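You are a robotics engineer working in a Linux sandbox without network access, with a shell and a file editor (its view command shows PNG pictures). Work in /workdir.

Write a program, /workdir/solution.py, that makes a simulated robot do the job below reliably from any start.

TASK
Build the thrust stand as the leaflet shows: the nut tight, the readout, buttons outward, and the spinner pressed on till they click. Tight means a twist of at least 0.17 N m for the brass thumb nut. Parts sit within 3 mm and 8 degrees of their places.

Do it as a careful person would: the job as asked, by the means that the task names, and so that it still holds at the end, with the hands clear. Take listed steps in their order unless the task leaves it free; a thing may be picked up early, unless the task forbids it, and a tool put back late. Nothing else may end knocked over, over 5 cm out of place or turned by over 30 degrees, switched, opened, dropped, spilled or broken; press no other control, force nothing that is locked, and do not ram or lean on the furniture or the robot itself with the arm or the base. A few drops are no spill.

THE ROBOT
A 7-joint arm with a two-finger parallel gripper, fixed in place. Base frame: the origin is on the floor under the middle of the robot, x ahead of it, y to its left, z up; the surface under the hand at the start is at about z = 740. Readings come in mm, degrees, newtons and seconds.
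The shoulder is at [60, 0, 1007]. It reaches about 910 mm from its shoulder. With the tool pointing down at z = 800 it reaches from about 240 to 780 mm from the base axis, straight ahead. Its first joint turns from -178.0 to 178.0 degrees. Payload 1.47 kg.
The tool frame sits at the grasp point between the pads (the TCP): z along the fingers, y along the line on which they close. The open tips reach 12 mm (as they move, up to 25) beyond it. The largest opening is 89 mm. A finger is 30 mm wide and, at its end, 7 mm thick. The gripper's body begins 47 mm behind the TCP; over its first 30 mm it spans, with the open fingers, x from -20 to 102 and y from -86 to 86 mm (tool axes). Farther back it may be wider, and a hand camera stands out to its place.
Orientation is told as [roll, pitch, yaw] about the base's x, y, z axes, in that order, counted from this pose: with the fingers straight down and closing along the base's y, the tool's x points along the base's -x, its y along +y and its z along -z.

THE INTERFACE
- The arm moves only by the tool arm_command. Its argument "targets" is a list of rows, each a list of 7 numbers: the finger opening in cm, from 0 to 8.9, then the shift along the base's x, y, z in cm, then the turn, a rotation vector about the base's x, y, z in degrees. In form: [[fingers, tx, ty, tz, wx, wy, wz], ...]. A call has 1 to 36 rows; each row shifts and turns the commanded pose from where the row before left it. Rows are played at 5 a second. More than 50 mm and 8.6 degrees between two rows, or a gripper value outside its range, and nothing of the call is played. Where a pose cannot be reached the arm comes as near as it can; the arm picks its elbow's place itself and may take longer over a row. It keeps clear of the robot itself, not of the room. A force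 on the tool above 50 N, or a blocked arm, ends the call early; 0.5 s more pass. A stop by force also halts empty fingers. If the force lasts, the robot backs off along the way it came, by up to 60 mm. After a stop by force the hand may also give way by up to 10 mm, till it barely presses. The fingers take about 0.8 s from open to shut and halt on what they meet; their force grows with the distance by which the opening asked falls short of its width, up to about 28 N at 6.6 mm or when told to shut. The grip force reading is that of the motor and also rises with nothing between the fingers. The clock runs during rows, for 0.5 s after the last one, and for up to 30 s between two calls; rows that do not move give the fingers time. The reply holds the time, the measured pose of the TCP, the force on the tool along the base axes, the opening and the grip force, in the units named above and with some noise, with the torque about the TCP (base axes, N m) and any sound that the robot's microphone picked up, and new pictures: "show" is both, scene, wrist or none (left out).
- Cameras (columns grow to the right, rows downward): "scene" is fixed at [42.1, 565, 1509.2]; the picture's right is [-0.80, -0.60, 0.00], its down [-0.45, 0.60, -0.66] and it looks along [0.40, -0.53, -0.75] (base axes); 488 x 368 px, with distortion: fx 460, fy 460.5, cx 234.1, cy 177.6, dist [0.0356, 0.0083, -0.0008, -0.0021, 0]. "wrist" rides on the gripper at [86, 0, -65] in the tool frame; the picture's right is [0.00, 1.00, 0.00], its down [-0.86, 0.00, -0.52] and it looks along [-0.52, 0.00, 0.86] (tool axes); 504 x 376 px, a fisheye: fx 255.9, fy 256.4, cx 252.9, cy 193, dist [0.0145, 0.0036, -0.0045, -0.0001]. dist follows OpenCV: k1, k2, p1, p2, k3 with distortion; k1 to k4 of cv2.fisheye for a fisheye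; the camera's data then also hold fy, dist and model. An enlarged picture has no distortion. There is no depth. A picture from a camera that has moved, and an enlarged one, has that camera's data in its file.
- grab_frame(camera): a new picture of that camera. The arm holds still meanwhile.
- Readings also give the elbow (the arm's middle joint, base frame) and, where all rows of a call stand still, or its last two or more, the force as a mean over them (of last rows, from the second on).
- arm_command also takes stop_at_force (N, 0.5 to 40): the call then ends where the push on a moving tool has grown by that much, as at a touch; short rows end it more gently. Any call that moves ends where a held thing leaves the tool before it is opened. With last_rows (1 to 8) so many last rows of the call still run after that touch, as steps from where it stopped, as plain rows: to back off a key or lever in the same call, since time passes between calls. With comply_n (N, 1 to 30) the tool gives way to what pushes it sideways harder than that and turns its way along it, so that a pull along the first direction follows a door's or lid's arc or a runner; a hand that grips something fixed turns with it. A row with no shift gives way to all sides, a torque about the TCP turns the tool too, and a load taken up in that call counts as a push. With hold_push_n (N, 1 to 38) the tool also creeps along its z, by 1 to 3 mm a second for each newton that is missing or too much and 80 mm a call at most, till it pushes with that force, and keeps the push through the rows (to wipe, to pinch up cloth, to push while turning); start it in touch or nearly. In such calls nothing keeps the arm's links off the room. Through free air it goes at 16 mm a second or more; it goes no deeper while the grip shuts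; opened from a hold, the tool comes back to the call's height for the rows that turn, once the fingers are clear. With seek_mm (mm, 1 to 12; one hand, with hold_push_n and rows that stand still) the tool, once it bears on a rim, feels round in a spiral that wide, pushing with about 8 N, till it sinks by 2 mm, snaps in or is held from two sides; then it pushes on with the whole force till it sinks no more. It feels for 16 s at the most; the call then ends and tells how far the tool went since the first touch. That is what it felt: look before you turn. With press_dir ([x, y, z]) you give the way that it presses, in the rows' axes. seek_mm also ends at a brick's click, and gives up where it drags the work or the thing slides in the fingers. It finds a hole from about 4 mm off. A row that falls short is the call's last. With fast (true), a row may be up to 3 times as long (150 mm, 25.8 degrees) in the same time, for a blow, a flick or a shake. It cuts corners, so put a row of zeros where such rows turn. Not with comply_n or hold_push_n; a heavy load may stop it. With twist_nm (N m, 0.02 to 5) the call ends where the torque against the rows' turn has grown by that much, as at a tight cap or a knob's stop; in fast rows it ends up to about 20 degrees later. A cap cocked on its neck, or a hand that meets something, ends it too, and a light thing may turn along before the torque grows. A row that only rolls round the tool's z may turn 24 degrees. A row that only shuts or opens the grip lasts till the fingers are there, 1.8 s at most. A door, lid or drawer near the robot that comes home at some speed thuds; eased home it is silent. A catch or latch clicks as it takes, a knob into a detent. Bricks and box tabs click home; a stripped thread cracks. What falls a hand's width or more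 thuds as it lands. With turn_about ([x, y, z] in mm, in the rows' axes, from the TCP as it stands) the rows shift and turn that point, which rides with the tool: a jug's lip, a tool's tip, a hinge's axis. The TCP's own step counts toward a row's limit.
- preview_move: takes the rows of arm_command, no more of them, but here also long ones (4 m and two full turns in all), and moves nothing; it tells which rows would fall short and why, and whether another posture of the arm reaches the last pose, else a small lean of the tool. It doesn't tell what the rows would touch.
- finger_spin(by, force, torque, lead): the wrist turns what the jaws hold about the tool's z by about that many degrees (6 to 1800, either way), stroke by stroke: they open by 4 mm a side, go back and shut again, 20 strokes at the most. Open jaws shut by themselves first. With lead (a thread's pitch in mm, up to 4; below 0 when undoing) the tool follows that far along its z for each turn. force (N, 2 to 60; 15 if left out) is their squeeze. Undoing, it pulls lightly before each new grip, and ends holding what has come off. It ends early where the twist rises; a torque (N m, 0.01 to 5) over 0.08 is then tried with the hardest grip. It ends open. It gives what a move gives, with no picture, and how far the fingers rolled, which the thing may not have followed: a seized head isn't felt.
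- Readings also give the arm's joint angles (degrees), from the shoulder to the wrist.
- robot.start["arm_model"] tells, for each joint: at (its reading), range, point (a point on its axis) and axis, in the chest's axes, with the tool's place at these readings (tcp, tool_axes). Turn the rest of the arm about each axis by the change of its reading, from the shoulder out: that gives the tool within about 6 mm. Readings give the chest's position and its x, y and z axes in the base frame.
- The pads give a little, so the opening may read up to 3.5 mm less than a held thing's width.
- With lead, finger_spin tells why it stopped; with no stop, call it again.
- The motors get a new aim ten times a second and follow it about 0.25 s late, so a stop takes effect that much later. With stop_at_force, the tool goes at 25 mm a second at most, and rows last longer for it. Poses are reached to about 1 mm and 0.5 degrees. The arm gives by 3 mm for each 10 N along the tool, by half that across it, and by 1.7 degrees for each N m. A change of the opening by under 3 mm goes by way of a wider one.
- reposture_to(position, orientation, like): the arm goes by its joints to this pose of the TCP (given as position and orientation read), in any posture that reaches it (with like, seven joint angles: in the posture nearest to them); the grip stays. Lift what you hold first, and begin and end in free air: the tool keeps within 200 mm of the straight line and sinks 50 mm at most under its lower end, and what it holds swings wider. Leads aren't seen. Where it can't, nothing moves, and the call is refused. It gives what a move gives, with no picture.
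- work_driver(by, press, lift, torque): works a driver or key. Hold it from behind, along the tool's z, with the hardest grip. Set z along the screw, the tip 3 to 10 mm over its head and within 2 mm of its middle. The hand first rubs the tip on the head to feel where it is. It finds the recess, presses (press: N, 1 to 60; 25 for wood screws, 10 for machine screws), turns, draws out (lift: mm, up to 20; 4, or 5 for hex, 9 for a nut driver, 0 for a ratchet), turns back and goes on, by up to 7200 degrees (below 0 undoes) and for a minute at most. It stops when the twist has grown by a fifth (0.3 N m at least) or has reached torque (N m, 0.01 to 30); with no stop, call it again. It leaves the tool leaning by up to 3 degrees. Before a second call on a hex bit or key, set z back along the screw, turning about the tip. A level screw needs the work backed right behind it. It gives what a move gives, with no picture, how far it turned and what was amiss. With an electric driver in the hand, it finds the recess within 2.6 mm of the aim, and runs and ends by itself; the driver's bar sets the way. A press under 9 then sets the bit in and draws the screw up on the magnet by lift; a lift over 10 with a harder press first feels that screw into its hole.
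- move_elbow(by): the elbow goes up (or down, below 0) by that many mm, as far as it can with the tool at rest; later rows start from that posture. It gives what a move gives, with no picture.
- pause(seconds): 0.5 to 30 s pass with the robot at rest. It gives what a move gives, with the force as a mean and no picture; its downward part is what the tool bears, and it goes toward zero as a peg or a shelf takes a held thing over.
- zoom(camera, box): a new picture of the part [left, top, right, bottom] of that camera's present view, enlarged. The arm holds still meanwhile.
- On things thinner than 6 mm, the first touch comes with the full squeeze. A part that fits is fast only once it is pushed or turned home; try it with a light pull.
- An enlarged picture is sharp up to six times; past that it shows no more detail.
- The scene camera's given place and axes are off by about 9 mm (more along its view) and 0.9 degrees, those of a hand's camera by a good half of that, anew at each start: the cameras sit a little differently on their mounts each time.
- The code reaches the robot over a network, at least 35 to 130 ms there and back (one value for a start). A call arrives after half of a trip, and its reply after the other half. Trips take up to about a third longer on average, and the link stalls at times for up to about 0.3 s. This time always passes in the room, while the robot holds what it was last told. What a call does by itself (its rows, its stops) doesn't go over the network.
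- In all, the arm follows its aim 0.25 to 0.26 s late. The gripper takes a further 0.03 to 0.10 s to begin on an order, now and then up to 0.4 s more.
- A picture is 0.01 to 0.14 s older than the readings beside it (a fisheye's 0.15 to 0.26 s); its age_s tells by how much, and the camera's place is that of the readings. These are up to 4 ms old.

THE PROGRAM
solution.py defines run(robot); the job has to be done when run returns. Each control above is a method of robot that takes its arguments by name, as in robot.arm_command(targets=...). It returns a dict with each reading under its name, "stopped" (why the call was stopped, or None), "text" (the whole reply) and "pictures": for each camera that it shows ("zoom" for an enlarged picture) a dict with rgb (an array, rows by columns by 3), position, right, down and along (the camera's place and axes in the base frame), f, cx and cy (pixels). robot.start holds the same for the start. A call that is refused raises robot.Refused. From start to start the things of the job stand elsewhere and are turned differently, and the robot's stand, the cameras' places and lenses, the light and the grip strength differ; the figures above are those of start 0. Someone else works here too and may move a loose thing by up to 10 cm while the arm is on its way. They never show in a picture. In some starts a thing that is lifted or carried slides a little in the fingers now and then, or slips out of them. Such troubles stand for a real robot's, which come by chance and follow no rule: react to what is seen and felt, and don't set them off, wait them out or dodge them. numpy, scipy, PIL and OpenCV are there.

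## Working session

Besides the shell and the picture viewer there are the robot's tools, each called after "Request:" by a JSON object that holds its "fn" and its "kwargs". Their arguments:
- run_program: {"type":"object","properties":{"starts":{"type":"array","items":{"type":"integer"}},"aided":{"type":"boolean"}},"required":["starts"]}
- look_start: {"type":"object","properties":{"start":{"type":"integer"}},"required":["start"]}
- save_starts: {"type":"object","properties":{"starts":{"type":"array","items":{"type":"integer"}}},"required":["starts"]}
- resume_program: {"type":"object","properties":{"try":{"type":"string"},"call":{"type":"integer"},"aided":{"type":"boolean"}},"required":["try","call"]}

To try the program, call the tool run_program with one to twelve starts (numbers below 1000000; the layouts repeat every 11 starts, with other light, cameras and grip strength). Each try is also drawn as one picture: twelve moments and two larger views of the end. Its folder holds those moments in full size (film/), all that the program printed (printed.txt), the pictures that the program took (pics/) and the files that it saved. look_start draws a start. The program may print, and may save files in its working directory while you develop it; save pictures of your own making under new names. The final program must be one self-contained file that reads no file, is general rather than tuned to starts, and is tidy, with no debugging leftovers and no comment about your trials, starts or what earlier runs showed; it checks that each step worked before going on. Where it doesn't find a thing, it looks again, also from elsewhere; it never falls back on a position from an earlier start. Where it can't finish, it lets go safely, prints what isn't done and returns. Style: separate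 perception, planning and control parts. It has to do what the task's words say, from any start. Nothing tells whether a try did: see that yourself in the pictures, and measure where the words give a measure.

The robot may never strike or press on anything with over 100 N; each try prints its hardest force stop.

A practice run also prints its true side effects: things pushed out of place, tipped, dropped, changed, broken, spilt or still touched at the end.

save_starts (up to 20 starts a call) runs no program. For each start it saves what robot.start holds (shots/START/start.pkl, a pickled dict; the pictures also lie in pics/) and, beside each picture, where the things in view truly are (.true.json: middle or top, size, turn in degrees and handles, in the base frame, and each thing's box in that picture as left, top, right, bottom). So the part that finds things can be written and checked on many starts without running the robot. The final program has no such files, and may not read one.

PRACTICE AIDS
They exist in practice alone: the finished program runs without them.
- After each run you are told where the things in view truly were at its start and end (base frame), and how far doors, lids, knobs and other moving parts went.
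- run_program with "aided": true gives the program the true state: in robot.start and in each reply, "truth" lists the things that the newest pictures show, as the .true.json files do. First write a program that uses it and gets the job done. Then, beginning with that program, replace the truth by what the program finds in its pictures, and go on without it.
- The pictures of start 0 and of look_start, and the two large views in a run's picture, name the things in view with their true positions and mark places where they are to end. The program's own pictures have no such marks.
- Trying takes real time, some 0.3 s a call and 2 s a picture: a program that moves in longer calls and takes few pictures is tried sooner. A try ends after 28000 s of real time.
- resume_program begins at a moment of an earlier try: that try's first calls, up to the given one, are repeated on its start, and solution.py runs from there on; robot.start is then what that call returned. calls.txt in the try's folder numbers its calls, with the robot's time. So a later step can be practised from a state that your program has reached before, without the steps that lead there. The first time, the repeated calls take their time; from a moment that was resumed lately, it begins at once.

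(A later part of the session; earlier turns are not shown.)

```bash
cd /workdir; ls; ls dev runs; wc -l src/*.py
```

```text
dev
pics
runs
shots
solution.py
src
start0
dev:
build.sh
cal0.pkl
cal1.pkl
cal2.pkl
cals.pkl
debug.py
drops.py
exp_a.py
exp_b.py
exp_snap.py
explib.py
fing.py
leaf.py
lib.py
measure.py
measure2.py
measure3.py
parts0.pkl
pshapes.py
src_015
src_016
sub.py
surveys.py
t_plan.py
t_sight.py
t_spots.py
t_survey.py
tri0.py

runs:
002_start1
003_start0
004_start0
005_start0
006_start0
007_start0
008_start0
008_start1
008_start10
008_start2
008_start3
008_start4
008_start5
008_start6
008_start7
008_start8
008_start9
009_start0
010_start0
011_start0
012_start0
013_start0
014_start0
015_start1
015_start2
015_start3
015_start4
016_start1
016_start2
016_start6
016_start7
017_start7
018_start0
018_start2
018_start4
018_start8
    88 src/a_head.py
   163 src/b_shape.py
   264 src/c_kit.py
   655 src/d_see.py
   370 src/e_plan.py
   635 src/f_act.py
  2175 total
```

```bash
cd /workdir; cat src/a_head.py src/b_shape.py src/c_kit.py
```

```text
"""Builds the thrust stand of the leaflet with one arm and its wrist camera.

The file has four parts: models (the shapes of the kit, the room and the hand), perception (fits those
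shapes to pictures), planning (grips, set-downs and clear ways) and control (motions, fitting, checks).
Lengths are in mm, angles in degrees and forces in N; a pose is a 4 x 4 matrix in the base frame.
"""
from collections import Counter
from contextlib import suppress
from dataclasses import dataclass, field
from functools import cache
from itertools import islice, product

import cv2
import numpy as np
from scipy.spatial import cKDTree
from scipy.spatial.transform import Rotation

# ======================================================================================================
# Geometry
# ======================================================================================================

X, Y, Z = np.eye(3)
TOOL_DOWN = np.diag([-1.0, 1.0, -1.0])


def unit(v):
    v = np.asarray(v, float)
    return v / (np.linalg.norm(v, axis=-1, keepdims=True) + 1e-12)


def turn(vector):
    """The rotation matrix of a rotation vector in degrees."""
    return Rotation.from_rotvec(np.radians(vector)).as_matrix()


def turn_of(matrix):
    """The rotation vector, in degrees, of a rotation matrix."""
    return Rotation.from_matrix(matrix).as_rotvec(degrees=True)


def pose(rotation=np.eye(3), origin=(0, 0, 0)):
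    result = np.eye(4)
    result[:3, :3], result[:3, 3] = rotation, origin
    return result


def inverse(frame):
    return pose(frame[:3, :3].T, -frame[:3, :3].T @ frame[:3, 3])


def apply(frame, points):
    return np.asarray(points, float) @ frame[:3, :3].T + frame[:3, 3]


def shifted(frame, offset):
    return pose(frame[:3, :3], frame[:3, 3] + offset)


def nudged(frame, step, pivot=(0, 0, 0)):
    """The frame after a shift step[:3] and a turn step[3:] about a pivot, all in its own axes."""
    rotation = turn(step[3:])
    return frame @ pose(rotation, step[:3] + pivot - rotation @ pivot)


def angle_between(a, b):
    return float(np.degrees(np.arccos(np.clip(unit(a) @ unit(b), -1, 1))))


def aligning(a, b):
    """The smallest rotation that takes direction a to direction b."""
    axis = np.cross(a, b)
    if np.linalg.norm(axis) < 1e-9:
        axis = np.cross(a, X if abs(unit(a)[0]) < 0.9 else Y)
    return turn(unit(axis) * angle_between(a, b))


def heading(vector):
    return float(np.degrees(np.arctan2(vector[1], vector[0])))


def wrapped(angle):
    return (angle + 180.0) % 360.0 - 180.0


def facing(angle):
    return np.array([np.cos(np.radians(angle)), np.sin(np.radians(angle)), 0.0])


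# ======================================================================================================
# Models
# ======================================================================================================

COLOURS = ("yellow", "orange", "red", "green", "blue", "black", "light")


def rectangle(x, y, length, width):
    return np.array([x, y]) + np.array([[1, -1], [1, 1], [-1, 1], [-1, -1]]) * [length / 2, width / 2]


def circle(x, y, radius, count=16):
    angles = np.arange(count) * 2 * np.pi / count
    return np.array([x, y]) + radius * np.c_[np.cos(angles), np.sin(angles)]


def lifted(outline, z):
    return np.c_[outline, np.full(len(outline), z)]


def box_planes(middle, size):
    """A box as rows (normal, offset) of the planes that bound it."""
    return np.array([np.r_[side * axis, side * axis @ middle + axis @ size / 2]
                     for axis in (X, Y, Z) for side in (1, -1)])


class Shape:
    """A rigid thing as convex solids, with samples of its edges, curved faces and colours.

    Solids hide what is behind them; bulk only keeps the hand away.
    """

    def __init__(self, spacing):
        self.spacing = spacing
        self.solids, self.bulk, self.edges, self.curved, self.patches = [], [], [], [], []

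    def _spread(self, a, b, spacing):
        count = max(1, int(round(np.linalg.norm(b - a) / spacing)))
        return a + (b - a) * ((np.arange(count) + 0.5) / count)[:, None]

    def edge(self, a, b, normal, other_normal):
        a, b = np.asarray(a, float), np.asarray(b, float)
        for point in self._spread(a, b, self.spacing):
            self.edges.append(np.r_[point, unit(b - a), normal, other_normal])

    def mark(self, outline, normal, colour=None):
        """A closed outline drawn on a flat face."""
        normal = unit(normal)
        for a, b in zip(outline, np.roll(outline, -1, 0)):
            self.edge(a, b, normal, normal)
        if colour:
            middle = outline.mean(0)
            spots = middle + 0.45 * (outline[::max(1, len(outline) // 4)] - middle)
            self.paint(spots, normal, colour)

    def paint(self, points, normal, colour):
        for point in np.atleast_2d(points):
            self.patches.append(np.r_[point, normal, COLOURS.index(colour)])

    def box(self, x, y, length, width, low, high, colour=None, corner=0.0):
        """An upright box whose upright edges are rounded by corner."""
        corners = rectangle(x, y, length - 2 * corner, width - 2 * corner)
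        normals = [X, Y, -X, -Y]
        for index, normal in enumerate(normals):
            ends = [np.r_[corners[(index + k) % 4], 0] + corner * normal for k in (0, 1)]
            self.edge(ends[0] + low * Z, ends[1] + low * Z, normal, -Z)
            self.edge(ends[0] + high * Z, ends[1] + high * Z, normal, Z)
            pivot = np.r_[corners[(index + 1) % 4], 0]
            if corner < 1.5:
                following = normals[(index + 1) % 4]
                at = pivot + 0.8 * corner * (normal + following)
                self.edge(at + low * Z, at + high * Z, normal, following)
            else:
                for angle in np.arange(3, 90, 6) + 90 * index:
                    self._curved_line(pivot + corner * facing(angle) + low * Z, (high - low) * Z, facing(angle))
            if colour:
                for along, up in product((0.15, 0.85), (0.3, 0.7)):
                    spot = ends[0] + along * (ends[1] - ends[0]) + (low + up * (high - low)) * Z
                    self.paint(spot, normal, colour)
        planes = list(box_planes((x, y, (low + high) / 2), (length, width, high - low)))
        for index in range(4 if corner >= 1.5 else 0):
            normal = facing(45 + 90 * index)
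            planes.append(np.r_[normal, normal[:2] @ corners[(index + 1) % 4] + corner])
        self.solids.append(np.array(planes))

    def _curved_line(self, start, run, normal):
        for point in self._spread(start, start + run, self.spacing):
            self.curved.append(np.r_[point, normal])

    def lathe(self, x, y, profile, colour=None, rims=(0, -1)):
        """A convex solid of revolution; profile lists (radius, height) upward, rims its visible rings."""
        axis = np.array([x, y, 0.0])
        profile = np.array(profile, float)
        steps = np.diff(profile, axis=0)
        slopes = unit(np.c_[steps[:, 1], -steps[:, 0]])
        planes = [np.r_[Z, profile[-1, 1]], np.r_[-Z, -profile[0, 1]]]
        for (radius, z), step, slope in zip(profile, steps, slopes):
            for angle in range(0, 360, 6):
                out = facing(angle)
                start, normal = axis + radius * out + z * Z, slope[0] * out + slope[1] * Z
                run = step[0] * out + step[1] * Z
                self._curved_line(start, run, normal)
                if angle % 30 == 0:
                    planes.append(np.r_[normal, normal @ start])
                    if colour and np.linalg.norm(step) > 3:
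                        self.paint(start + run / 2, normal, colour)
        self.solids.append(np.array(planes))
        beside = np.r_[[[0, -1]], slopes, [[0, 1]]]
        for index in np.array(rims, int) % len(profile):
            radius, z = profile[index]
            count = max(8, int(round(2 * np.pi * radius / self.spacing)))
            for angle in np.arange(count) * 360 / count:
                out = facing(angle)
                normals = [n[0] * out + n[1] * Z for n in beside[index:index + 2]]
                self.edges.append(np.r_[axis + radius * out + z * Z, facing(angle + 90), normals[0], normals[1]])

    def done(self):
        self.edges = np.array(self.edges).reshape(-1, 12)
        self.curved = np.array(self.curved).reshape(-1, 6)
        self.patches = np.array(self.patches).reshape(-1, 7)
        self.points = np.r_[self.edges[:, :3], self.curved[::5, :3]]
        self.low, self.high = self.points.min(0), self.points.max(0)
        self.middle = (self.low + self.high) / 2
        self.radius = float(np.linalg.norm(self.points - self.middle, axis=1).max())
        self.planes = np.concatenate(self.solids + self.bulk)
        self.firsts = np.cumsum([0] + [len(planes) for planes in self.solids + self.bulk])[:-1]
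        return self

    def distance(self, points):
        """A lower bound on the distance of points, in the shape's frame, from the shape."""
        return np.maximum.reduceat(self.planes[:, :3] @ np.transpose(points) - self.planes[:, 3:], self.firsts).min(0)

    def hides(self, eye, points):
        """Which points lie behind the shape as seen from eye, all in the shape's frame."""
        room = self.planes[:, 3] - 0.3 - self.planes[:, :3] @ eye
        rate = self.planes[:, :3] @ (points - eye).T + 1e-9
        reach = room[:, None] / rate
        enter = np.maximum.reduceat(np.where(rate < 0, reach, 0), self.firsts)
        leave = np.minimum.reduceat(np.where(rate > 0, reach, 1), self.firsts)
        return (np.maximum(enter, 0) < np.minimum(leave, 1))[:len(self.solids)].any(0)

    def outline(self, eye, samples=None):
        """Points and directions of the edges and silhouettes that show from eye; samples thins them out."""
        edges, curved = self.edges, self.curved
        sight = unit(eye - edges[:, :3])
        edges = edges[np.maximum((sight * edges[:, 6:9]).sum(1), (sight * edges[:, 9:12]).sum(1)) > 0.1]
        sight = unit(eye - curved[:, :3])
        rim = np.abs((sight * curved[:, 3:6]).sum(1)) < 0.055
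        points = np.r_[edges[:, :3], curved[rim, :3]]
        tangents = np.r_[edges[:, 3:6], unit(np.cross(curved[rim, 3:6], sight[rim]))]
        if samples and len(points) > samples:
            chosen = np.linspace(0, len(points) - 1, samples).astype(int)
            points, tangents = points[chosen], tangents[chosen]
        shown = ~self.hides(eye, points)
        return points[shown], tangents[shown]

    def colours(self, eye):
        """Points and colour numbers of the patches that show from eye."""
        patches = self.patches[(unit(eye - self.patches[:, :3]) * self.patches[:, 3:6]).sum(1) > 0.3]
        patches = patches[~self.hides(eye, patches[:, :3])]
        return patches[:, :3], patches[:, 6].astype(int)


TABLE_HEIGHT = 740.0
BASE_THICKNESS = 15.2
BOARD_THICKNESS = 8.0
BOARD_SIZE = (520.0, 280.0)
LEAFLET_LEAN = 28.0
CLUTTER_HEIGHT = 50.0


def base_shape():
    shape = Shape(2.5)
    shape.box(0, 0, 169.0, 119.1, 0, 15.2, corner=3)
    shape.edges, shape.curved = [edge for edge in shape.edges if edge[2] > 1], []
    shape.paint([(x, y, 15.2) for x, y in product((-72, 50, 72), (-20, 10, 45))], Z, "blue")
    shape.box(-20, -34, 60.2, 38.1, 15.2, 17.1)
    shape.paint([(x, y, 17.1) for x, y in product((-44, -20, 4), (-46, -22))], Z, "black")
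    shape.box(-32, 22, 39.7, 25.7, 15.2, 27.8, corner=1)
    shape.edges = [edge for edge in shape.edges if edge[11] >= 0]
    shape.paint([(x, y, 27.8) for x, y in product((-47, -30), (14, 30))], Z, "light")
    for x in (-38, -2):
        shape.lathe(x, -34, [(2, 17.1), (2, 25.5), (1.25, 26.8)], rims=(-1,))
    shape.curved = []
    shape.lathe(-40, 22, [(3, 27.8), (3, 60), (2.1, 61)])
    shape.lathe(-21, 22, [(2, 27.8), (2, 35), (1.2, 36.3)], rims=(-1,))
    shape.lathe(24, 22, [(4.4, 23), (4, 27.1)], rims=(-1,))
    return shape.done()


def readout_shape():
    shape = Shape(1.5)
    shape.box(0, 0, 60.1, 38.1, 0, 20, "yellow", corner=3)
    shape.mark(lifted(rectangle(0, 5, 48, 18), 20.3), Z)
    shape.paint([(-18, 5, 20.3), (-10, 9, 20.3), (-10, 1, 20.3)], Z, "light")
    shape.paint([(x, y, 20) for x, y in product((-26.5, 0, 26.5), (-14, 16.5))], Z, "yellow")
    shape.paint([(x, y, 0) for x, y in product((-25, -10, 10, 25), (-11, 5, 11))], -Z, "yellow")
    shape.mark(lifted(circle(-14, -11, 3.9), 20.5), Z, "red")
    shape.mark(lifted(circle(14, -11, 3.9), 20.5), Z, "black")
    return shape.done()


def cell_shape():
    shape = Shape(1.5)
    shape.box(0, 0, 86, 22, 0, 20, corner=0.3)
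    shape.box(32, 0, 10, 10, 20, 30.2)
    shape.mark(lifted(rectangle(7, 0, 21.6, 19), 20.8), Z, "light")
    for (x, radius), (z, normal) in product(((-32, 3.3), (-13, 2.35)), ((20, Z), (0, -Z))):
        shape.mark(lifted(circle(x, 0, radius, 12), z), normal)
    for side in (1, -1):
        for x in (1, 13):
            disc = circle(x, 10, 5.5)
            shape.mark(np.c_[disc[:, 0], np.full(len(disc), 11 * side), disc[:, 1]], side * Y, "black")
    return shape.done()


def nut_shape():
    shape = Shape(1.5)
    shape.lathe(0, 0, [(11.8, 4), (11.8, 14.3), (11.5, 15)], "yellow")
    shape.lathe(0, 0, [(7, 0), (7, 4)], rims=(0,))
    for z, normal in ((15, Z), (0, -Z)):
        shape.mark(lifted(circle(0, 0, 3.2), z), normal)
    for z, normal in ((15, Z), (4, -Z)):
        shape.paint(lifted(circle(0, 0, 9, 8), z), normal, "yellow")
    return shape.done()


def post_shape():
    shape = Shape(1.5)
    shape.box(0, 0, 21.9, 21.9, 0, 60, "red", corner=0.5)
    shape.box(0, 0, 10, 10, 60, 69)
    shape.mark(lifted(rectangle(0, 0, 10.7, 10.7), 0), -Z)
    for z, normal in ((60, Z), (0, -Z)):
        shape.paint(lifted(rectangle(0, 0, 16, 16), z), normal, "red")
    return shape.done()


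def motor_shape():
    shape = Shape(1.5)
    shape.box(0, 0, 30, 30, 0, 13.7, "black")
    shape.lathe(0, 0, [(14, 18), (14, 32), (14, 34.5), (12.9, 37.1)], rims=(1, -1))
    shape.lathe(0, 0, [(2.5, 37.1), (2.5, 54.8), (1.6, 56)], rims=(-1,))
    for angle in range(0, 360, 90):
        shape.mark(lifted(circle(*(9.6 * facing(angle + 45))[:2], 2.35, 10), 37.3), Z)
        shape.paint(9 * facing(angle) + 37.1 * Z, Z, "orange")
    for angle in range(0, 360, 30):
        shape.paint(14 * facing(angle) + 34 * Z, facing(angle), "orange")
    return shape.done()


def propeller_shape():
    shape = Shape(2.0)
    shape.lathe(0, 0, [(7.4, 0), (7.4, 10)], "green")
    shape.mark(lifted(circle(0, 0, 2.75), 10), Z)
    chords = np.array([(7, 3.6), (15, 5.3), (25, 7.7), (35, 8.3), (45, 7.8), (55, 5.9), (63, 2.4)])
    for blade in (1, -1):
        for side in (1, -1):
            line = np.c_[blade * chords[:, 0], blade * side * chords[:, 1], 5.1 + 0.35 * side * chords[:, 1]]
            for a, b in zip(line, line[1:]):
                shape.edge(a, b, Z, -Z)
        shape.paint([(blade * x, 0, 5.1) for x in (18, 30, 42, 54)], Z, "green")
    shape.bulk += [box_planes((x, 0, 5.1), (45, 17, 6)) for x in (-41, 41)] + [box_planes((0, 0, 5.1), (40, 12, 5))]
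    return shape.done()


def spinner_shape():
    shape = Shape(1.0)
    heights = np.linspace(0, 0.99, 12) ** 0.7
    dome = [(10 * np.sqrt(1 - h * h), 9 + 16 * h) for h in heights]
    shape.lathe(0, 0, [(9.8, 0), (10, 7.9)] + dome, "light", rims=(0, 1))
    shape.paint(lifted(circle(0, 0, 4, 4), 23.5), Z, "light")
    return shape.done()


def peg_shape():
    """The peg that holds the propeller ready, with its origin under the propeller's hub."""
    shape = Shape(2.0)
    shape.lathe(0, 0, [(4.5, -4), (4.5, 0)])
    shape.lathe(0, 0, [(2, 0), (2, 10)])
    return shape.done()


def board_shape():
    """The work board, with its origin in the middle of its top."""
    shape = Shape(8.0)
    shape.box(0, 0, *BOARD_SIZE, -BOARD_THICKNESS, 0)
    return shape.done()


def leaflet_shape():
    """The leaning leaflet, with its origin on the table under the middle of its front edge."""
    shape = Shape(6.0)
    face = pose(turn(X * (90 - LEAFLET_LEAN)), (0, 0, 1))
    normal = face[:3, 2]
    shape.mark(apply(face, lifted(rectangle(0, 148.5, 420, 297), 0)), normal)
    shape.mark(apply(face, lifted(rectangle(0, 139, 400, 260), 0)), normal)
    shape.mark(apply(face, lifted(rectangle(100, 46, 98, 68), 0)), normal)
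    lines = [(-200, 96, 200, 96), (-200, 183, 200, 183), (0, 9, 0, 269), (-100, 96, -100, 269), (100, 96, 100, 269)]
    for x0, y0, x1, y1 in lines:
        shape.edge(*apply(face, [(x0, y0, 0), (x1, y1, 0)]), normal, normal)
    shape.paint(apply(face, [(x, y, 0) for x, y in product((-180, -30, 25, 175), (30, 70))]), normal, "light")
    shape.paint(apply(face, [(x, y, 0) for x, y in product((58, 142), (18, 74))]), normal, "blue")
    planes = box_planes((0, 97, 132), (420, 194, 266))
    shape.solids.append(np.r_[planes, [np.r_[normal, normal @ face[:3, 3]]]])
    return shape.done()


@dataclass(frozen=True, eq=False)
class Hold:
    """Two faces of a part that the pads can take.

    It has their normal, their distance, a spot between them, and how far past that the fingertips reach.
    """
    axis: np.ndarray
    width: float
    spot: tuple
    depth: float
    cost: float = 0.0


@dataclass(frozen=True, eq=False)
class Part:
    """A part of the kit. Its frame has the origin in the middle of its foot, and z up as fitted.

    Its seat is at place in the frame of parent, or of the base. It goes on from entry above that and slides
    down to snug above it; from there it is pressed or screwed home, as fixing says. turns is how many ways
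    round it fits, 0 for any. rests are the directions that can be on top when it lies loose, and stands those
    on which it may be put down. core is the height of the middle of a body that looks alike upside down.
    """
    name: str
    shape: Shape
    colour: str
    parent: object
    place: tuple
    entry: float
    turns: int
    rests: tuple
    stands: tuple
    holds: tuple
    fixing: str = ""
    snug: float = 0.0
    core: float = None


def round_holds(width, spot, depth):
    return tuple(Hold(facing(angle), width, spot, depth) for angle in range(0, 180, 30))


BASE, PEG, BOARD, LEAFLET = base_shape(), peg_shape(), board_shape(), leaflet_shape()
READOUT = Part("readout", readout_shape(), "yellow", None, (-20, -34, 17.5), entry=9.5, turns=1,
               rests=(Z, Y, -Y, X, -X, -Z), stands=(Z, Y, -Y), fixing="click", snug=5.0, core=10.0,
               holds=(Hold(Y, 38, (0, 0, 11), 6), Hold(X, 60, (0, 0, 11), 6, 10), Hold(Z, 20, (0, 12, 10), 5, 20)))
CELL = Part("load cell", cell_shape(), "", None, (-8, 22, 28), entry=33, turns=1,
            rests=(Z, Y, -Y, -Z, X, -X), stands=(Z, Y, -Y, X, -X), core=10.0,
            holds=(Hold(Y, 22, (-24, 0, 11), 6), Hold(Y, 22, (-14, 0, 11), 6, 5), Hold(Y, 22, (0, 0, 11), 6, 10),
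                   Hold(Y, 22, (20, 0, 11), 6, 25), Hold(X, 86, (0, 0, 10), 6, 30), Hold(Z, 20, (-24, 0, 10), 6, 20)))
NUT = Part("thumb nut", nut_shape(), "yellow", None, (-40, 22, 48), entry=13, turns=0,
           rests=(Z, -Z, X), stands=(Z, X), fixing="screw", snug=6.0, core=9.5,
           holds=round_holds(24, (0, 0, 9), 5) + (Hold(Z, 15, (0, 0, 7.5), 6, 20),))
POST = Part("motor post", post_shape(), "red", CELL, (32, 0, 20), entry=11, turns=4,
            rests=(Z, X), stands=(Z,), core=30.0,
            holds=tuple(Hold(axis, 22, (0, 0, z), 10, cost) for axis in (X, Y) for z, cost in ((45, 0), (28, 8))))
MOTOR = Part("motor", motor_shape(), "orange", POST, (0, 0, 60), entry=10, turns=4,
             rests=(Z, X), stands=(Z,),
             holds=tuple(Hold(axis, width, (0, 0, z), depth, cost) for axis in (X, Y)
                         for width, z, depth, cost in ((30, 8, 4.5, 0), (28, 27, 7, 12))))
PROPELLER = Part("propeller", propeller_shape(), "green", MOTOR, (0, 0, 37.7), entry=18.5, turns=2,
                 rests=(Z, Y, unit(Z + Y), unit(Z - Y)), stands=(Z,), holds=(Hold(Y, 14.8, (0, 0, 6), 4),))
SPINNER = Part("spinner", spinner_shape(), "white", MOTOR, (0, 0, 48.2), entry=8, turns=0,
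               rests=(Z, X), stands=(Z,), fixing="click", snug=1.0, holds=round_holds(20, (0, 0, 7), 4.5))
STEPS = (READOUT, CELL, NUT, POST, MOTOR, PROPELLER, SPINNER)
BEARS_ON = {NUT: CELL, SPINNER: PROPELLER}
BLADE_GRIP, BLADE_WIDTH = 37.0, 16.5
SLIDING_FORCE = 9.0
CLICK_FORCE = 27.0
NUT_PITCH = 1.0
NUT_TORQUE = 0.26

MAX_OPENING = 89.0
CAMERA_TILT = 31.15
CAMERA_IN_TOOL = pose(turn(-Y * CAMERA_TILT) @ turn(Z * 90), (86.3, 0, -64.45))


def tip_reach(opening):
    """How far the fingertips reach beyond the TCP; the fingers swing on links 55 mm long."""
    return 12 + np.sqrt(55 ** 2 - (opening / 2 - 9) ** 2) - 42.04


def finger_boxes(opening):
    """The fingers as (middle, size) boxes in the tool's frame."""
    tip = tip_reach(opening)
    sections = [(30, 0, 7, tip - 17, tip), (30, 0, 14, tip - 28, tip - 17), (38, 1, 24, tip - 48, tip - 28),
                (40, 4, 42, -47, tip - 48)]
    return [((0, side * (opening / 2 + (inner + outer) / 2), (back + front) / 2), (width, outer - inner, front - back))
            for width, inner, outer, back, front in sections for side in (1, -1)]


@cache
def fingers_shape(opening):
    """The fingers, a little enlarged, as something that hides what lies behind it."""
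    shape = Shape(50.0)
    for (x, y, z), (length, width, height) in finger_boxes(opening):
        shape.box(x, y, length + 2, width + 2, z - height / 2 - 1, z + height / 2 + 1)
    return shape.done()


BODY_BOXES = [((0, 0, -74), (40, 172, 54)), ((0, 0, -114), (80, 120, 74)), ((83, 0, -74), (42, 40, 54)),
              ((65, 0, -120), (60, 40, 60))]
LINK_RADIUS = 62.0


def box_surface(middle, size, spacing):
    lines = [np.linspace(-0.5, 0.5, 1 + int(np.ceil(length / spacing))) for length in size]
    points = np.array(list(product(*lines)))
    return middle + size * points[np.abs(points).max(1) == 0.5]


@cache
def hand_points(opening):
    """Points on the hand in the tool's frame, and the room that each of them needs."""
    fingers = finger_boxes(opening)
    groups = [(fingers[:4], 5, 0.0), (fingers[4:], 10, 2.0), (BODY_BOXES, 18, 4.0)]
    sets = [(box_surface(middle, np.array(size), spacing), room) for boxes, spacing, room in groups
            for middle, size in boxes]
    return np.concatenate([points for points, _ in sets]), np.concatenate([[room] * len(p) for p, room in sets])
```

```bash
cd /workdir; sed -n 1,340p src/d_see.py
```

```text
# ======================================================================================================
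# Perception
# ======================================================================================================

def ramp(value, zero, one):
    return np.clip((value - zero) / (one - zero), 0, 1)


def colour_maps(rgb):
    """For each of COLOURS, how much each pixel is of that colour, from 0 to 1."""
    hue, saturation, value = cv2.split(cv2.cvtColor(cv2.GaussianBlur(rgb, (0, 0), 0.7) / 255, cv2.COLOR_RGB2HSV))

    def near(middle, width, paleness=0.35):
        vivid = ramp(saturation, paleness, 1.4 * paleness) * ramp(value, 0.08, 0.16)
        return ramp(np.abs(wrapped(hue - middle)), width + 5, width) * vivid

    return np.stack([near(45, 10), near(28, 10), near(-2, 12), near(105, 30), near(212, 18, 0.23),
                     ramp(value, 0.33, 0.23), ramp(saturation, 0.35, 0.25) * ramp(value, 0.3, 0.45)])


def unhidden(eye, points, blockers):
    """Which points can be seen from eye past the (shape, pose) pairs of blockers."""
    seen = np.ones(len(points), bool)
    rays = points - eye
    lengths = (rays * rays).sum(1)
    for shape, frame in blockers:
        offset = apply(frame, shape.middle) - eye
        nearest = rays * np.clip(rays @ offset / lengths, 0, 1)[:, None] - offset
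        close = seen & ((nearest * nearest).sum(1) < shape.radius ** 2)
        if close.any():
            local = inverse(frame)
            seen[close] = ~shape.hides(apply(local, eye), apply(local, points[close]))
    return seen


@dataclass
class Rig:
    """The true wrist camera as seen from the place that the robot gives for it."""
    correction: np.ndarray = field(default_factory=pose)


def given_tool(picture):
    """The tool's pose as it follows from the place that the robot gives for a wrist picture."""
    axes = Rotation.from_matrix(np.c_[picture["right"], picture["down"], picture["along"]]).as_matrix()
    return pose(axes, picture["position"]) @ inverse(CAMERA_IN_TOOL)


class View:
    """One enlarged picture of the wrist camera."""

    def __init__(self, picture, rig, opening):
        self.rgb = picture["rgb"].astype(np.float32)
        self.f, self.centre = picture["f"], np.array([picture["cx"], picture["cy"]])
        self.tool, self.rig = given_tool(picture), rig
        self.given = self.tool @ CAMERA_IN_TOOL
        self.size = np.array(self.rgb.shape[1::-1])
        self.fingers = fingers_shape(round(opening))
        self._cache = {}

    @property
    def frame(self):
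        return self.given @ self.rig.correction

    @property
    def eye(self):
        return self.frame[:3, 3]

    def _cached(self, key, make):
        if key not in self._cache:
            self._cache[key] = make()
        return self._cache[key]

    def project(self, points):
        """Pixels and depths of points."""
        local = apply(inverse(self.frame), points)
        depth = np.maximum(local[..., 2], 1.0)
        return local[..., :2] / depth[..., None] * self.f + self.centre, depth

    def sample(self, image, points, shifts):
        """The values of an image of this view at points, a row for each shift of them."""
        frame = self.frame
        points, shifts = (np.float32(some @ frame[:3, :3]) for some in (points - frame[:3, 3], shifts))
        x, y, depth = (shifts[:, None, axis] + points[:, axis] for axis in range(3))
        scale = np.float32(self.f) / np.maximum(depth, 1)
        return cv2.remap(image, x * scale + float(self.centre[0]), y * scale + float(self.centre[1]), cv2.INTER_LINEAR)

    def rays(self, pixels):
        flat = (np.asarray(pixels, float) - self.centre) / self.f
        return unit(np.concatenate([flat, np.ones_like(flat[..., :1])], -1) @ self.frame[:3, :3].T)

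    def on_level(self, pixels, z):
        """Where the rays of pixels meet the level z."""
        rays = self.rays(pixels)
        return self.eye + rays * ((z - self.eye[2]) / np.minimum(rays[..., 2:], -1e-3))

    def scale(self, point):
        """Pixels for each mm at a point."""
        return self.f / float(self.project(point)[1])

    def inside(self, pixels):
        return ((pixels > 3) & (pixels < self.size - 4)).all(-1)

    def sees(self, points, blockers=()):
        """Which points are in the picture and behind neither the fingers nor a (shape, pose) of blockers."""
        points = np.atleast_2d(points)
        pixels = self.project(points)[0]
        seen = self.inside(pixels)
        if np.any(seen):
            seen[seen] = unhidden(self.eye, points[seen], [(self.fingers, self.tool)] + list(blockers))
        return seen

    def blurred(self, sigma):
        sigma = round(sigma, 1)
        return self._cached(("blurred", sigma), lambda: cv2.GaussianBlur(self.rgb, (0, 0), sigma))

    @property
    def colours(self):
        return self._cached("colours", lambda: colour_maps(self.rgb))

    def edge_field(self, sigma):
        """Thin edges, spread by sigma pixels: their strength, and their doubled direction as a vector."""
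        sigma = 1.3 ** round(np.log(max(sigma, 0.9)) / np.log(1.3))
        thin = self._cached("edges", self._thin_edges)
        return self._cached(("field", sigma), lambda: cv2.GaussianBlur(thin, (0, 0), sigma) * (2.5 * sigma))

    def bumps(self, radius):
        """How much whiter a round spot of about radius pixels is than what lies around it on every side."""
        disc = cv2.getStructuringElement(cv2.MORPH_ELLIPSE, (2 * round(0.4 * radius) + 1,) * 2)
        body, reach = cv2.morphologyEx(self.blurred(0.7).min(2), cv2.MORPH_OPEN, disc), round(1.7 * radius)
        ends = [np.round(reach * (1 + facing(angle)[:2])).astype(int).tolist() for angle in range(0, 360, 45)]
        spokes = [cv2.line(np.zeros((2 * reach + 1,) * 2, np.uint8), (reach, reach), end, 1) for end in ends]
        around = np.max([cv2.erode(body, spoke) for spoke in spokes], 0)
        return cv2.GaussianBlur(np.sqrt((body - around) / (body + 20)), (0, 0), 0.5 * radius)

    def _thin_edges(self):
        image = self.blurred(1.0)
        dx, dy = (cv2.Sobel(image, cv2.CV_32F, *order, scale=1 / 8) for order in ((1, 0), (0, 1)))
        xx, yy, xy = (dx * dx).sum(2), (dy * dy).sum(2), (dx * dy).sum(2)
        angle = np.arctan2(2 * xy, xx - yy) / 2
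        slope = np.sqrt(np.hypot(xx - yy, 2 * xy))
        columns, rows = np.meshgrid(*(np.arange(n, dtype=np.float32) for n in self.size))
        ahead, astern = (cv2.remap(slope, columns + s * np.cos(angle), rows + s * np.sin(angle), cv2.INTER_LINEAR)
                         for s in (1, -1))
        strength = ramp(slope, 2.5, 9) * (slope >= ahead) * (slope > astern)
        return np.dstack([strength, strength * np.cos(2 * angle), strength * np.sin(2 * angle)]).astype(np.float32)


def agreement(shape, frame, views, blur, shifts=np.zeros((1, 3)), samples=90, blockers=()):
    """How well the views show a shape at a pose, from 0 to 1, for each shift of that pose.

    blur is how far, in mm, an edge may lie from where it is expected.
    """
    edge_sum, edge_count = np.zeros(len(shifts)), 0
    colour_sum, colour_count = np.zeros((len(COLOURS), len(shifts))), np.zeros((len(COLOURS), 1))
    middle = apply(frame, shape.middle)
    for view in views:
        eye = apply(inverse(frame), view.eye)
        (points, tangents), (spots, kinds) = shape.outline(eye, samples), shape.colours(eye)
        points, tangents, spots = apply(frame, points), tangents @ frame[:3, :3].T, apply(frame, spots)
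        edges_seen, spots_seen = np.split(view.sees(np.r_[points, spots], blockers), [len(points)])
        if edges_seen.any():
            points, tangents = points[edges_seen], tangents[edges_seen]
            u, v = unit(view.project(points + 0.1 * tangents)[0] - view.project(points)[0]).T.astype(np.float32)
            found = view.sample(view.edge_field(blur * view.scale(middle)), points, shifts)
            edge_sum += np.clip(found[..., 1] * (v * v - u * u) - found[..., 2] * (2 * u * v), 0, 1).sum(1)
            edge_count += len(points)
        for kind in np.unique(kinds[spots_seen]):
            these = spots[spots_seen & (kinds == kind)]
            colour_sum[kind] += view.sample(view.colours[kind], these, shifts).sum(1)
            colour_count[kind] += len(these)
    weight = np.minimum(colour_count, 6)
    shares = 0.1 + 0.9 * colour_sum / np.maximum(colour_count, 1)
    colour = np.exp((weight * np.log(shares)).sum(0) / (weight.sum() + 1))
    return edge_sum / (edge_count + 0.15 * samples) * colour ** 0.7


def match_edges(shape, frame, view, reach, blockers=()):
    """Finds the picture's edges within about reach mm of a shape's outline.

    Gives the outline's points, the normals of the planes through the eye and the edges found, the points'
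    distances from those planes, and weights.
    """
    points, tangents = shape.outline(apply(inverse(frame), view.eye))
    points, tangents = apply(frame, points), tangents @ frame[:3, :3].T
    seen = view.sees(points, blockers)
    if not seen.any():
        return np.zeros((0, 3)), np.zeros((0, 3)), np.zeros(0), np.zeros(0)
    points, tangents = points[seen], tangents[seen]
    pixels, depth = view.project(points)
    along = unit(view.project(points + 0.1 * tangents)[0] - pixels)
    across = along[:, ::-1] * (-1, 1)
    step = max(0.5, reach * view.f / np.median(depth) / 10)
    steps = np.arange(-12, 13)
    profile = 0
    for aside in (-2, 0, 2):
        at = (pixels + aside * step * along)[:, None] + step * steps[:, None] * across[:, None]
        at = at.astype(np.float32)
        profile = profile + cv2.remap(view.blurred(max(0.6, 0.7 * step)), at[..., 0], at[..., 1], cv2.INTER_LINEAR,
                                      borderMode=cv2.BORDER_REPLICATE) / 3
    slope = np.linalg.norm(profile[:, 2:] - profile[:, :-2], axis=2)
    before, here, after = slope[:, :-2], slope[:, 1:-1], slope[:, 2:]
    merit = np.sqrt(here) * (here >= after) * (here > before) * np.exp(-0.5 * (steps[2:-2] / 6) ** 2)
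    best = (np.arange(len(points)), merit.argmax(1))
    fraction = 0.5 * (before - after)[best] / np.minimum((before - 2 * here + after)[best], -1e-6)
    found = pixels + (step * (steps[2:-2][best[1]] + np.clip(fraction, -1, 1)))[:, None] * across
    normals = unit(np.cross(view.rays(found), view.rays(found + along)))
    return points, normals, ((points - view.eye) * normals).sum(1), ramp(here[best], 4, 20) * (merit[best] > 0)


def _motion_rows(points, normals, frame):
    """How the distances grow as the points shift along, and turn about, the axes of a frame."""
    axes = frame[:3, :3]
    return np.c_[normals @ axes, np.radians(np.cross(points - frame[:3, 3], normals)) @ axes]


def _robust_step(rows, distances, weights, reach, stiffness, so_far):
    """The least-squares step that passes over stray edges, with springs that resist the whole way so far."""
    step = np.zeros(rows.shape[1])
    for spread in (0.6, 0.45, 0.3, 0.25, 0.25):
        kept = weights / (1 + ((distances + rows @ step) / (spread * reach)) ** 2) ** 2
        normal = rows.T @ (rows * kept[:, None]) + np.diag(stiffness + 0.05)
        step = -np.linalg.solve(normal, rows.T @ (kept * distances) + stiffness * so_far)
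    return step


SURE = 0.55
FAR = 30.0
UNKNOWN_HEADROOM = 290.0
STAND_HEADROOM = 200.0
LOOSE_HEADROOM = 88.0
CARRY_HEADROOM = 44.0
GROUND_ALLOWANCE = 3.5
FREE = np.zeros(6)
LEVEL = np.array([0, 0, 0, 1e4, 1e4, 0])
SLIDING = np.array([0, 0, 1e4, 1e4, 1e4, 0])


def refine(shape, frame, views, reaches, stiffness=FREE, axes=np.eye(3), blockers=()):
    """Moves a pose till the shape's outline lies on the edges of the views; stiffness is along axes."""
    so_far = np.zeros(6)
    for reach in reaches:
        pivot = pose(axes, apply(frame, shape.middle))
        matches = [match_edges(shape, frame, view, reach, blockers) for view in views]
        points, normals, distances, weights = (np.concatenate(column) for column in zip(*matches))
        step = _robust_step(_motion_rows(points, normals, pivot), distances, weights, reach, stiffness, so_far)
        frame = nudged(pivot, step) @ inverse(pivot) @ frame
        so_far += step
    return frame


def grid(reach, step, heights=(0,)):
    line = np.arange(-round(reach / step), round(reach / step) + 1) * step
    return np.array([(x, y, z) for x in line for y in line for z in heights], float)


def best_shift(shape, frame, views, blur, shifts, blockers=()):
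    """The best agreement among shifts of a pose, and that pose."""
    scores = agreement(shape, frame, views, blur, shifts, blockers=blockers)
    return float(scores.max()), shifted(frame, shifts[scores.argmax()])


def ranked(results):
    return sorted(results, key=lambda result: -result[0])


def quality(shape, frame, views, blockers=(), blur=0.6):
    """The agreement of a fitted pose, with its edges held to about half a millimetre."""
    return float(agreement(shape, frame, views, blur, samples=250, blockers=blockers)[0])


def turned_about(frame, pivot, rotation):
    return pose(rotation, pivot - rotation @ pivot) @ frame


def calibrate(rig, base, views):
    """Corrects the camera's mount from views of the level base, and gives the base's pose."""
    fits = []
    for view in views:
        shifts = grid(15, 1.5) @ view.frame[:3, :3].T
        fit = best_shift(BASE, base, [view], 2.0, shifts)[1]
        fits.append(refine(BASE, fit, [view], (4, 3, 2, 1.5, 1.2), np.array([0, 0, 0, 1, 1, 1.0])))
    for reach in (1.5, 1.2, 0.8, 0.8):
        matches = []
        for view, fit in zip(views, fits):
            points, normals, _, weights = match_edges(BASE, fit, view, reach)
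            matches.append((apply(inverse(fit), points), normals @ view.frame[:3, :3], weights))
        for spread in (12, 4, reach):
            rows, distances = [], []
            for view, (points, normals, _) in zip(views, matches):
                points, normals = apply(base, points), normals @ view.frame[:3, :3].T
                rows.append(np.c_[_motion_rows(points, normals, base), -_motion_rows(points, normals, view.frame)])
                distances.append(((points - view.eye) * normals).sum(1))
            weights = np.concatenate([match[2] for match in matches])
            step = _robust_step(np.vstack(rows), np.concatenate(distances), weights, spread,
                                np.r_[LEVEL, FREE], np.zeros(12))
            base, rig.correction = nudged(base, step[:6]), nudged(rig.correction, step[6:])
        fits = [base] * len(views)
    return turned_about(base, base[:3, 3], aligning(base[:3, 2], Z))


class Floor:
    """A level grid over all that the arm can reach, onto which pictures are laid."""
    STEP = 5.0

    def __init__(self, views, z, blockers=()):
        xs, ys = np.arange(100, 1100, self.STEP), np.arange(-900, 900, self.STEP)
        self.points = np.dstack(np.meshgrid(xs, ys, indexing="ij") + (np.full((len(xs), len(ys)), float(z)),))
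        flat = self.points.reshape(-1, 3)
        self.views = views
        self.seen = [view.sees(flat, blockers).reshape(self.points.shape[:2]) for view in views]
        self.pixels = [view.project(self.points)[0].astype(np.float32) for view in views]

    def mean(self, image_of, doubt=0.2):
        """The mean over the views of image_of(view, pixels for each mm); doubt lowers it where few views see."""
        total = 0
        for view, seen, pixels in zip(self.views, self.seen, self.pixels):
            image = image_of(view, view.scale(view.on_level(view.size / 2, self.points[0, 0, 2])))
            total = total + seen * cv2.remap(image, pixels[..., 0], pixels[..., 1], cv2.INTER_LINEAR)
        return np.float32(total / (np.sum(self.seen, 0) + doubt))

    def colour(self, name, spread):
        index = COLOURS.index(name)
        return self.mean(lambda view, scale: cv2.GaussianBlur(view.colours[index], (0, 0), spread * scale))

    def bars(self, length, width):
        """How clearly all four sides of a bar of that size show around each point, whichever way it lies."""
        grey = self.mean(lambda view, scale: view.blurred(1.5 * scale)[..., 1], doubt=1e-3)
        slopes = np.dstack(np.gradient(np.log(grey + 20)))
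        slopes *= cv2.erode(np.uint8(np.any(self.seen, 0)), np.ones((3, 3)))[..., None]
        best = 0
        for angle in range(0, 180, 10):
            along, across, support = facing(angle)[:2], facing(angle + 90)[:2], 1
            for normal, run, out, span in ((across, along, width, length), (along, across, length, width - 8)):
                edges = np.float32(np.sqrt(ramp(np.abs(slopes @ normal) - 0.5 * np.abs(slopes @ run), 0, 0.08)))
                for side in (out * normal, -out * normal):
                    ends = 12 + (side + np.outer((1, -1), span * run))[:, ::-1] / (2 * self.STEP)
                    line = cv2.line(np.zeros((25, 25)), *np.int32(np.round(16 * ends)).tolist(), 1, shift=4)
                    support = support * cv2.filter2D(edges, -1, line / line.sum()).clip(0)
            best = np.maximum(best, support)
        return np.sqrt(best)
```

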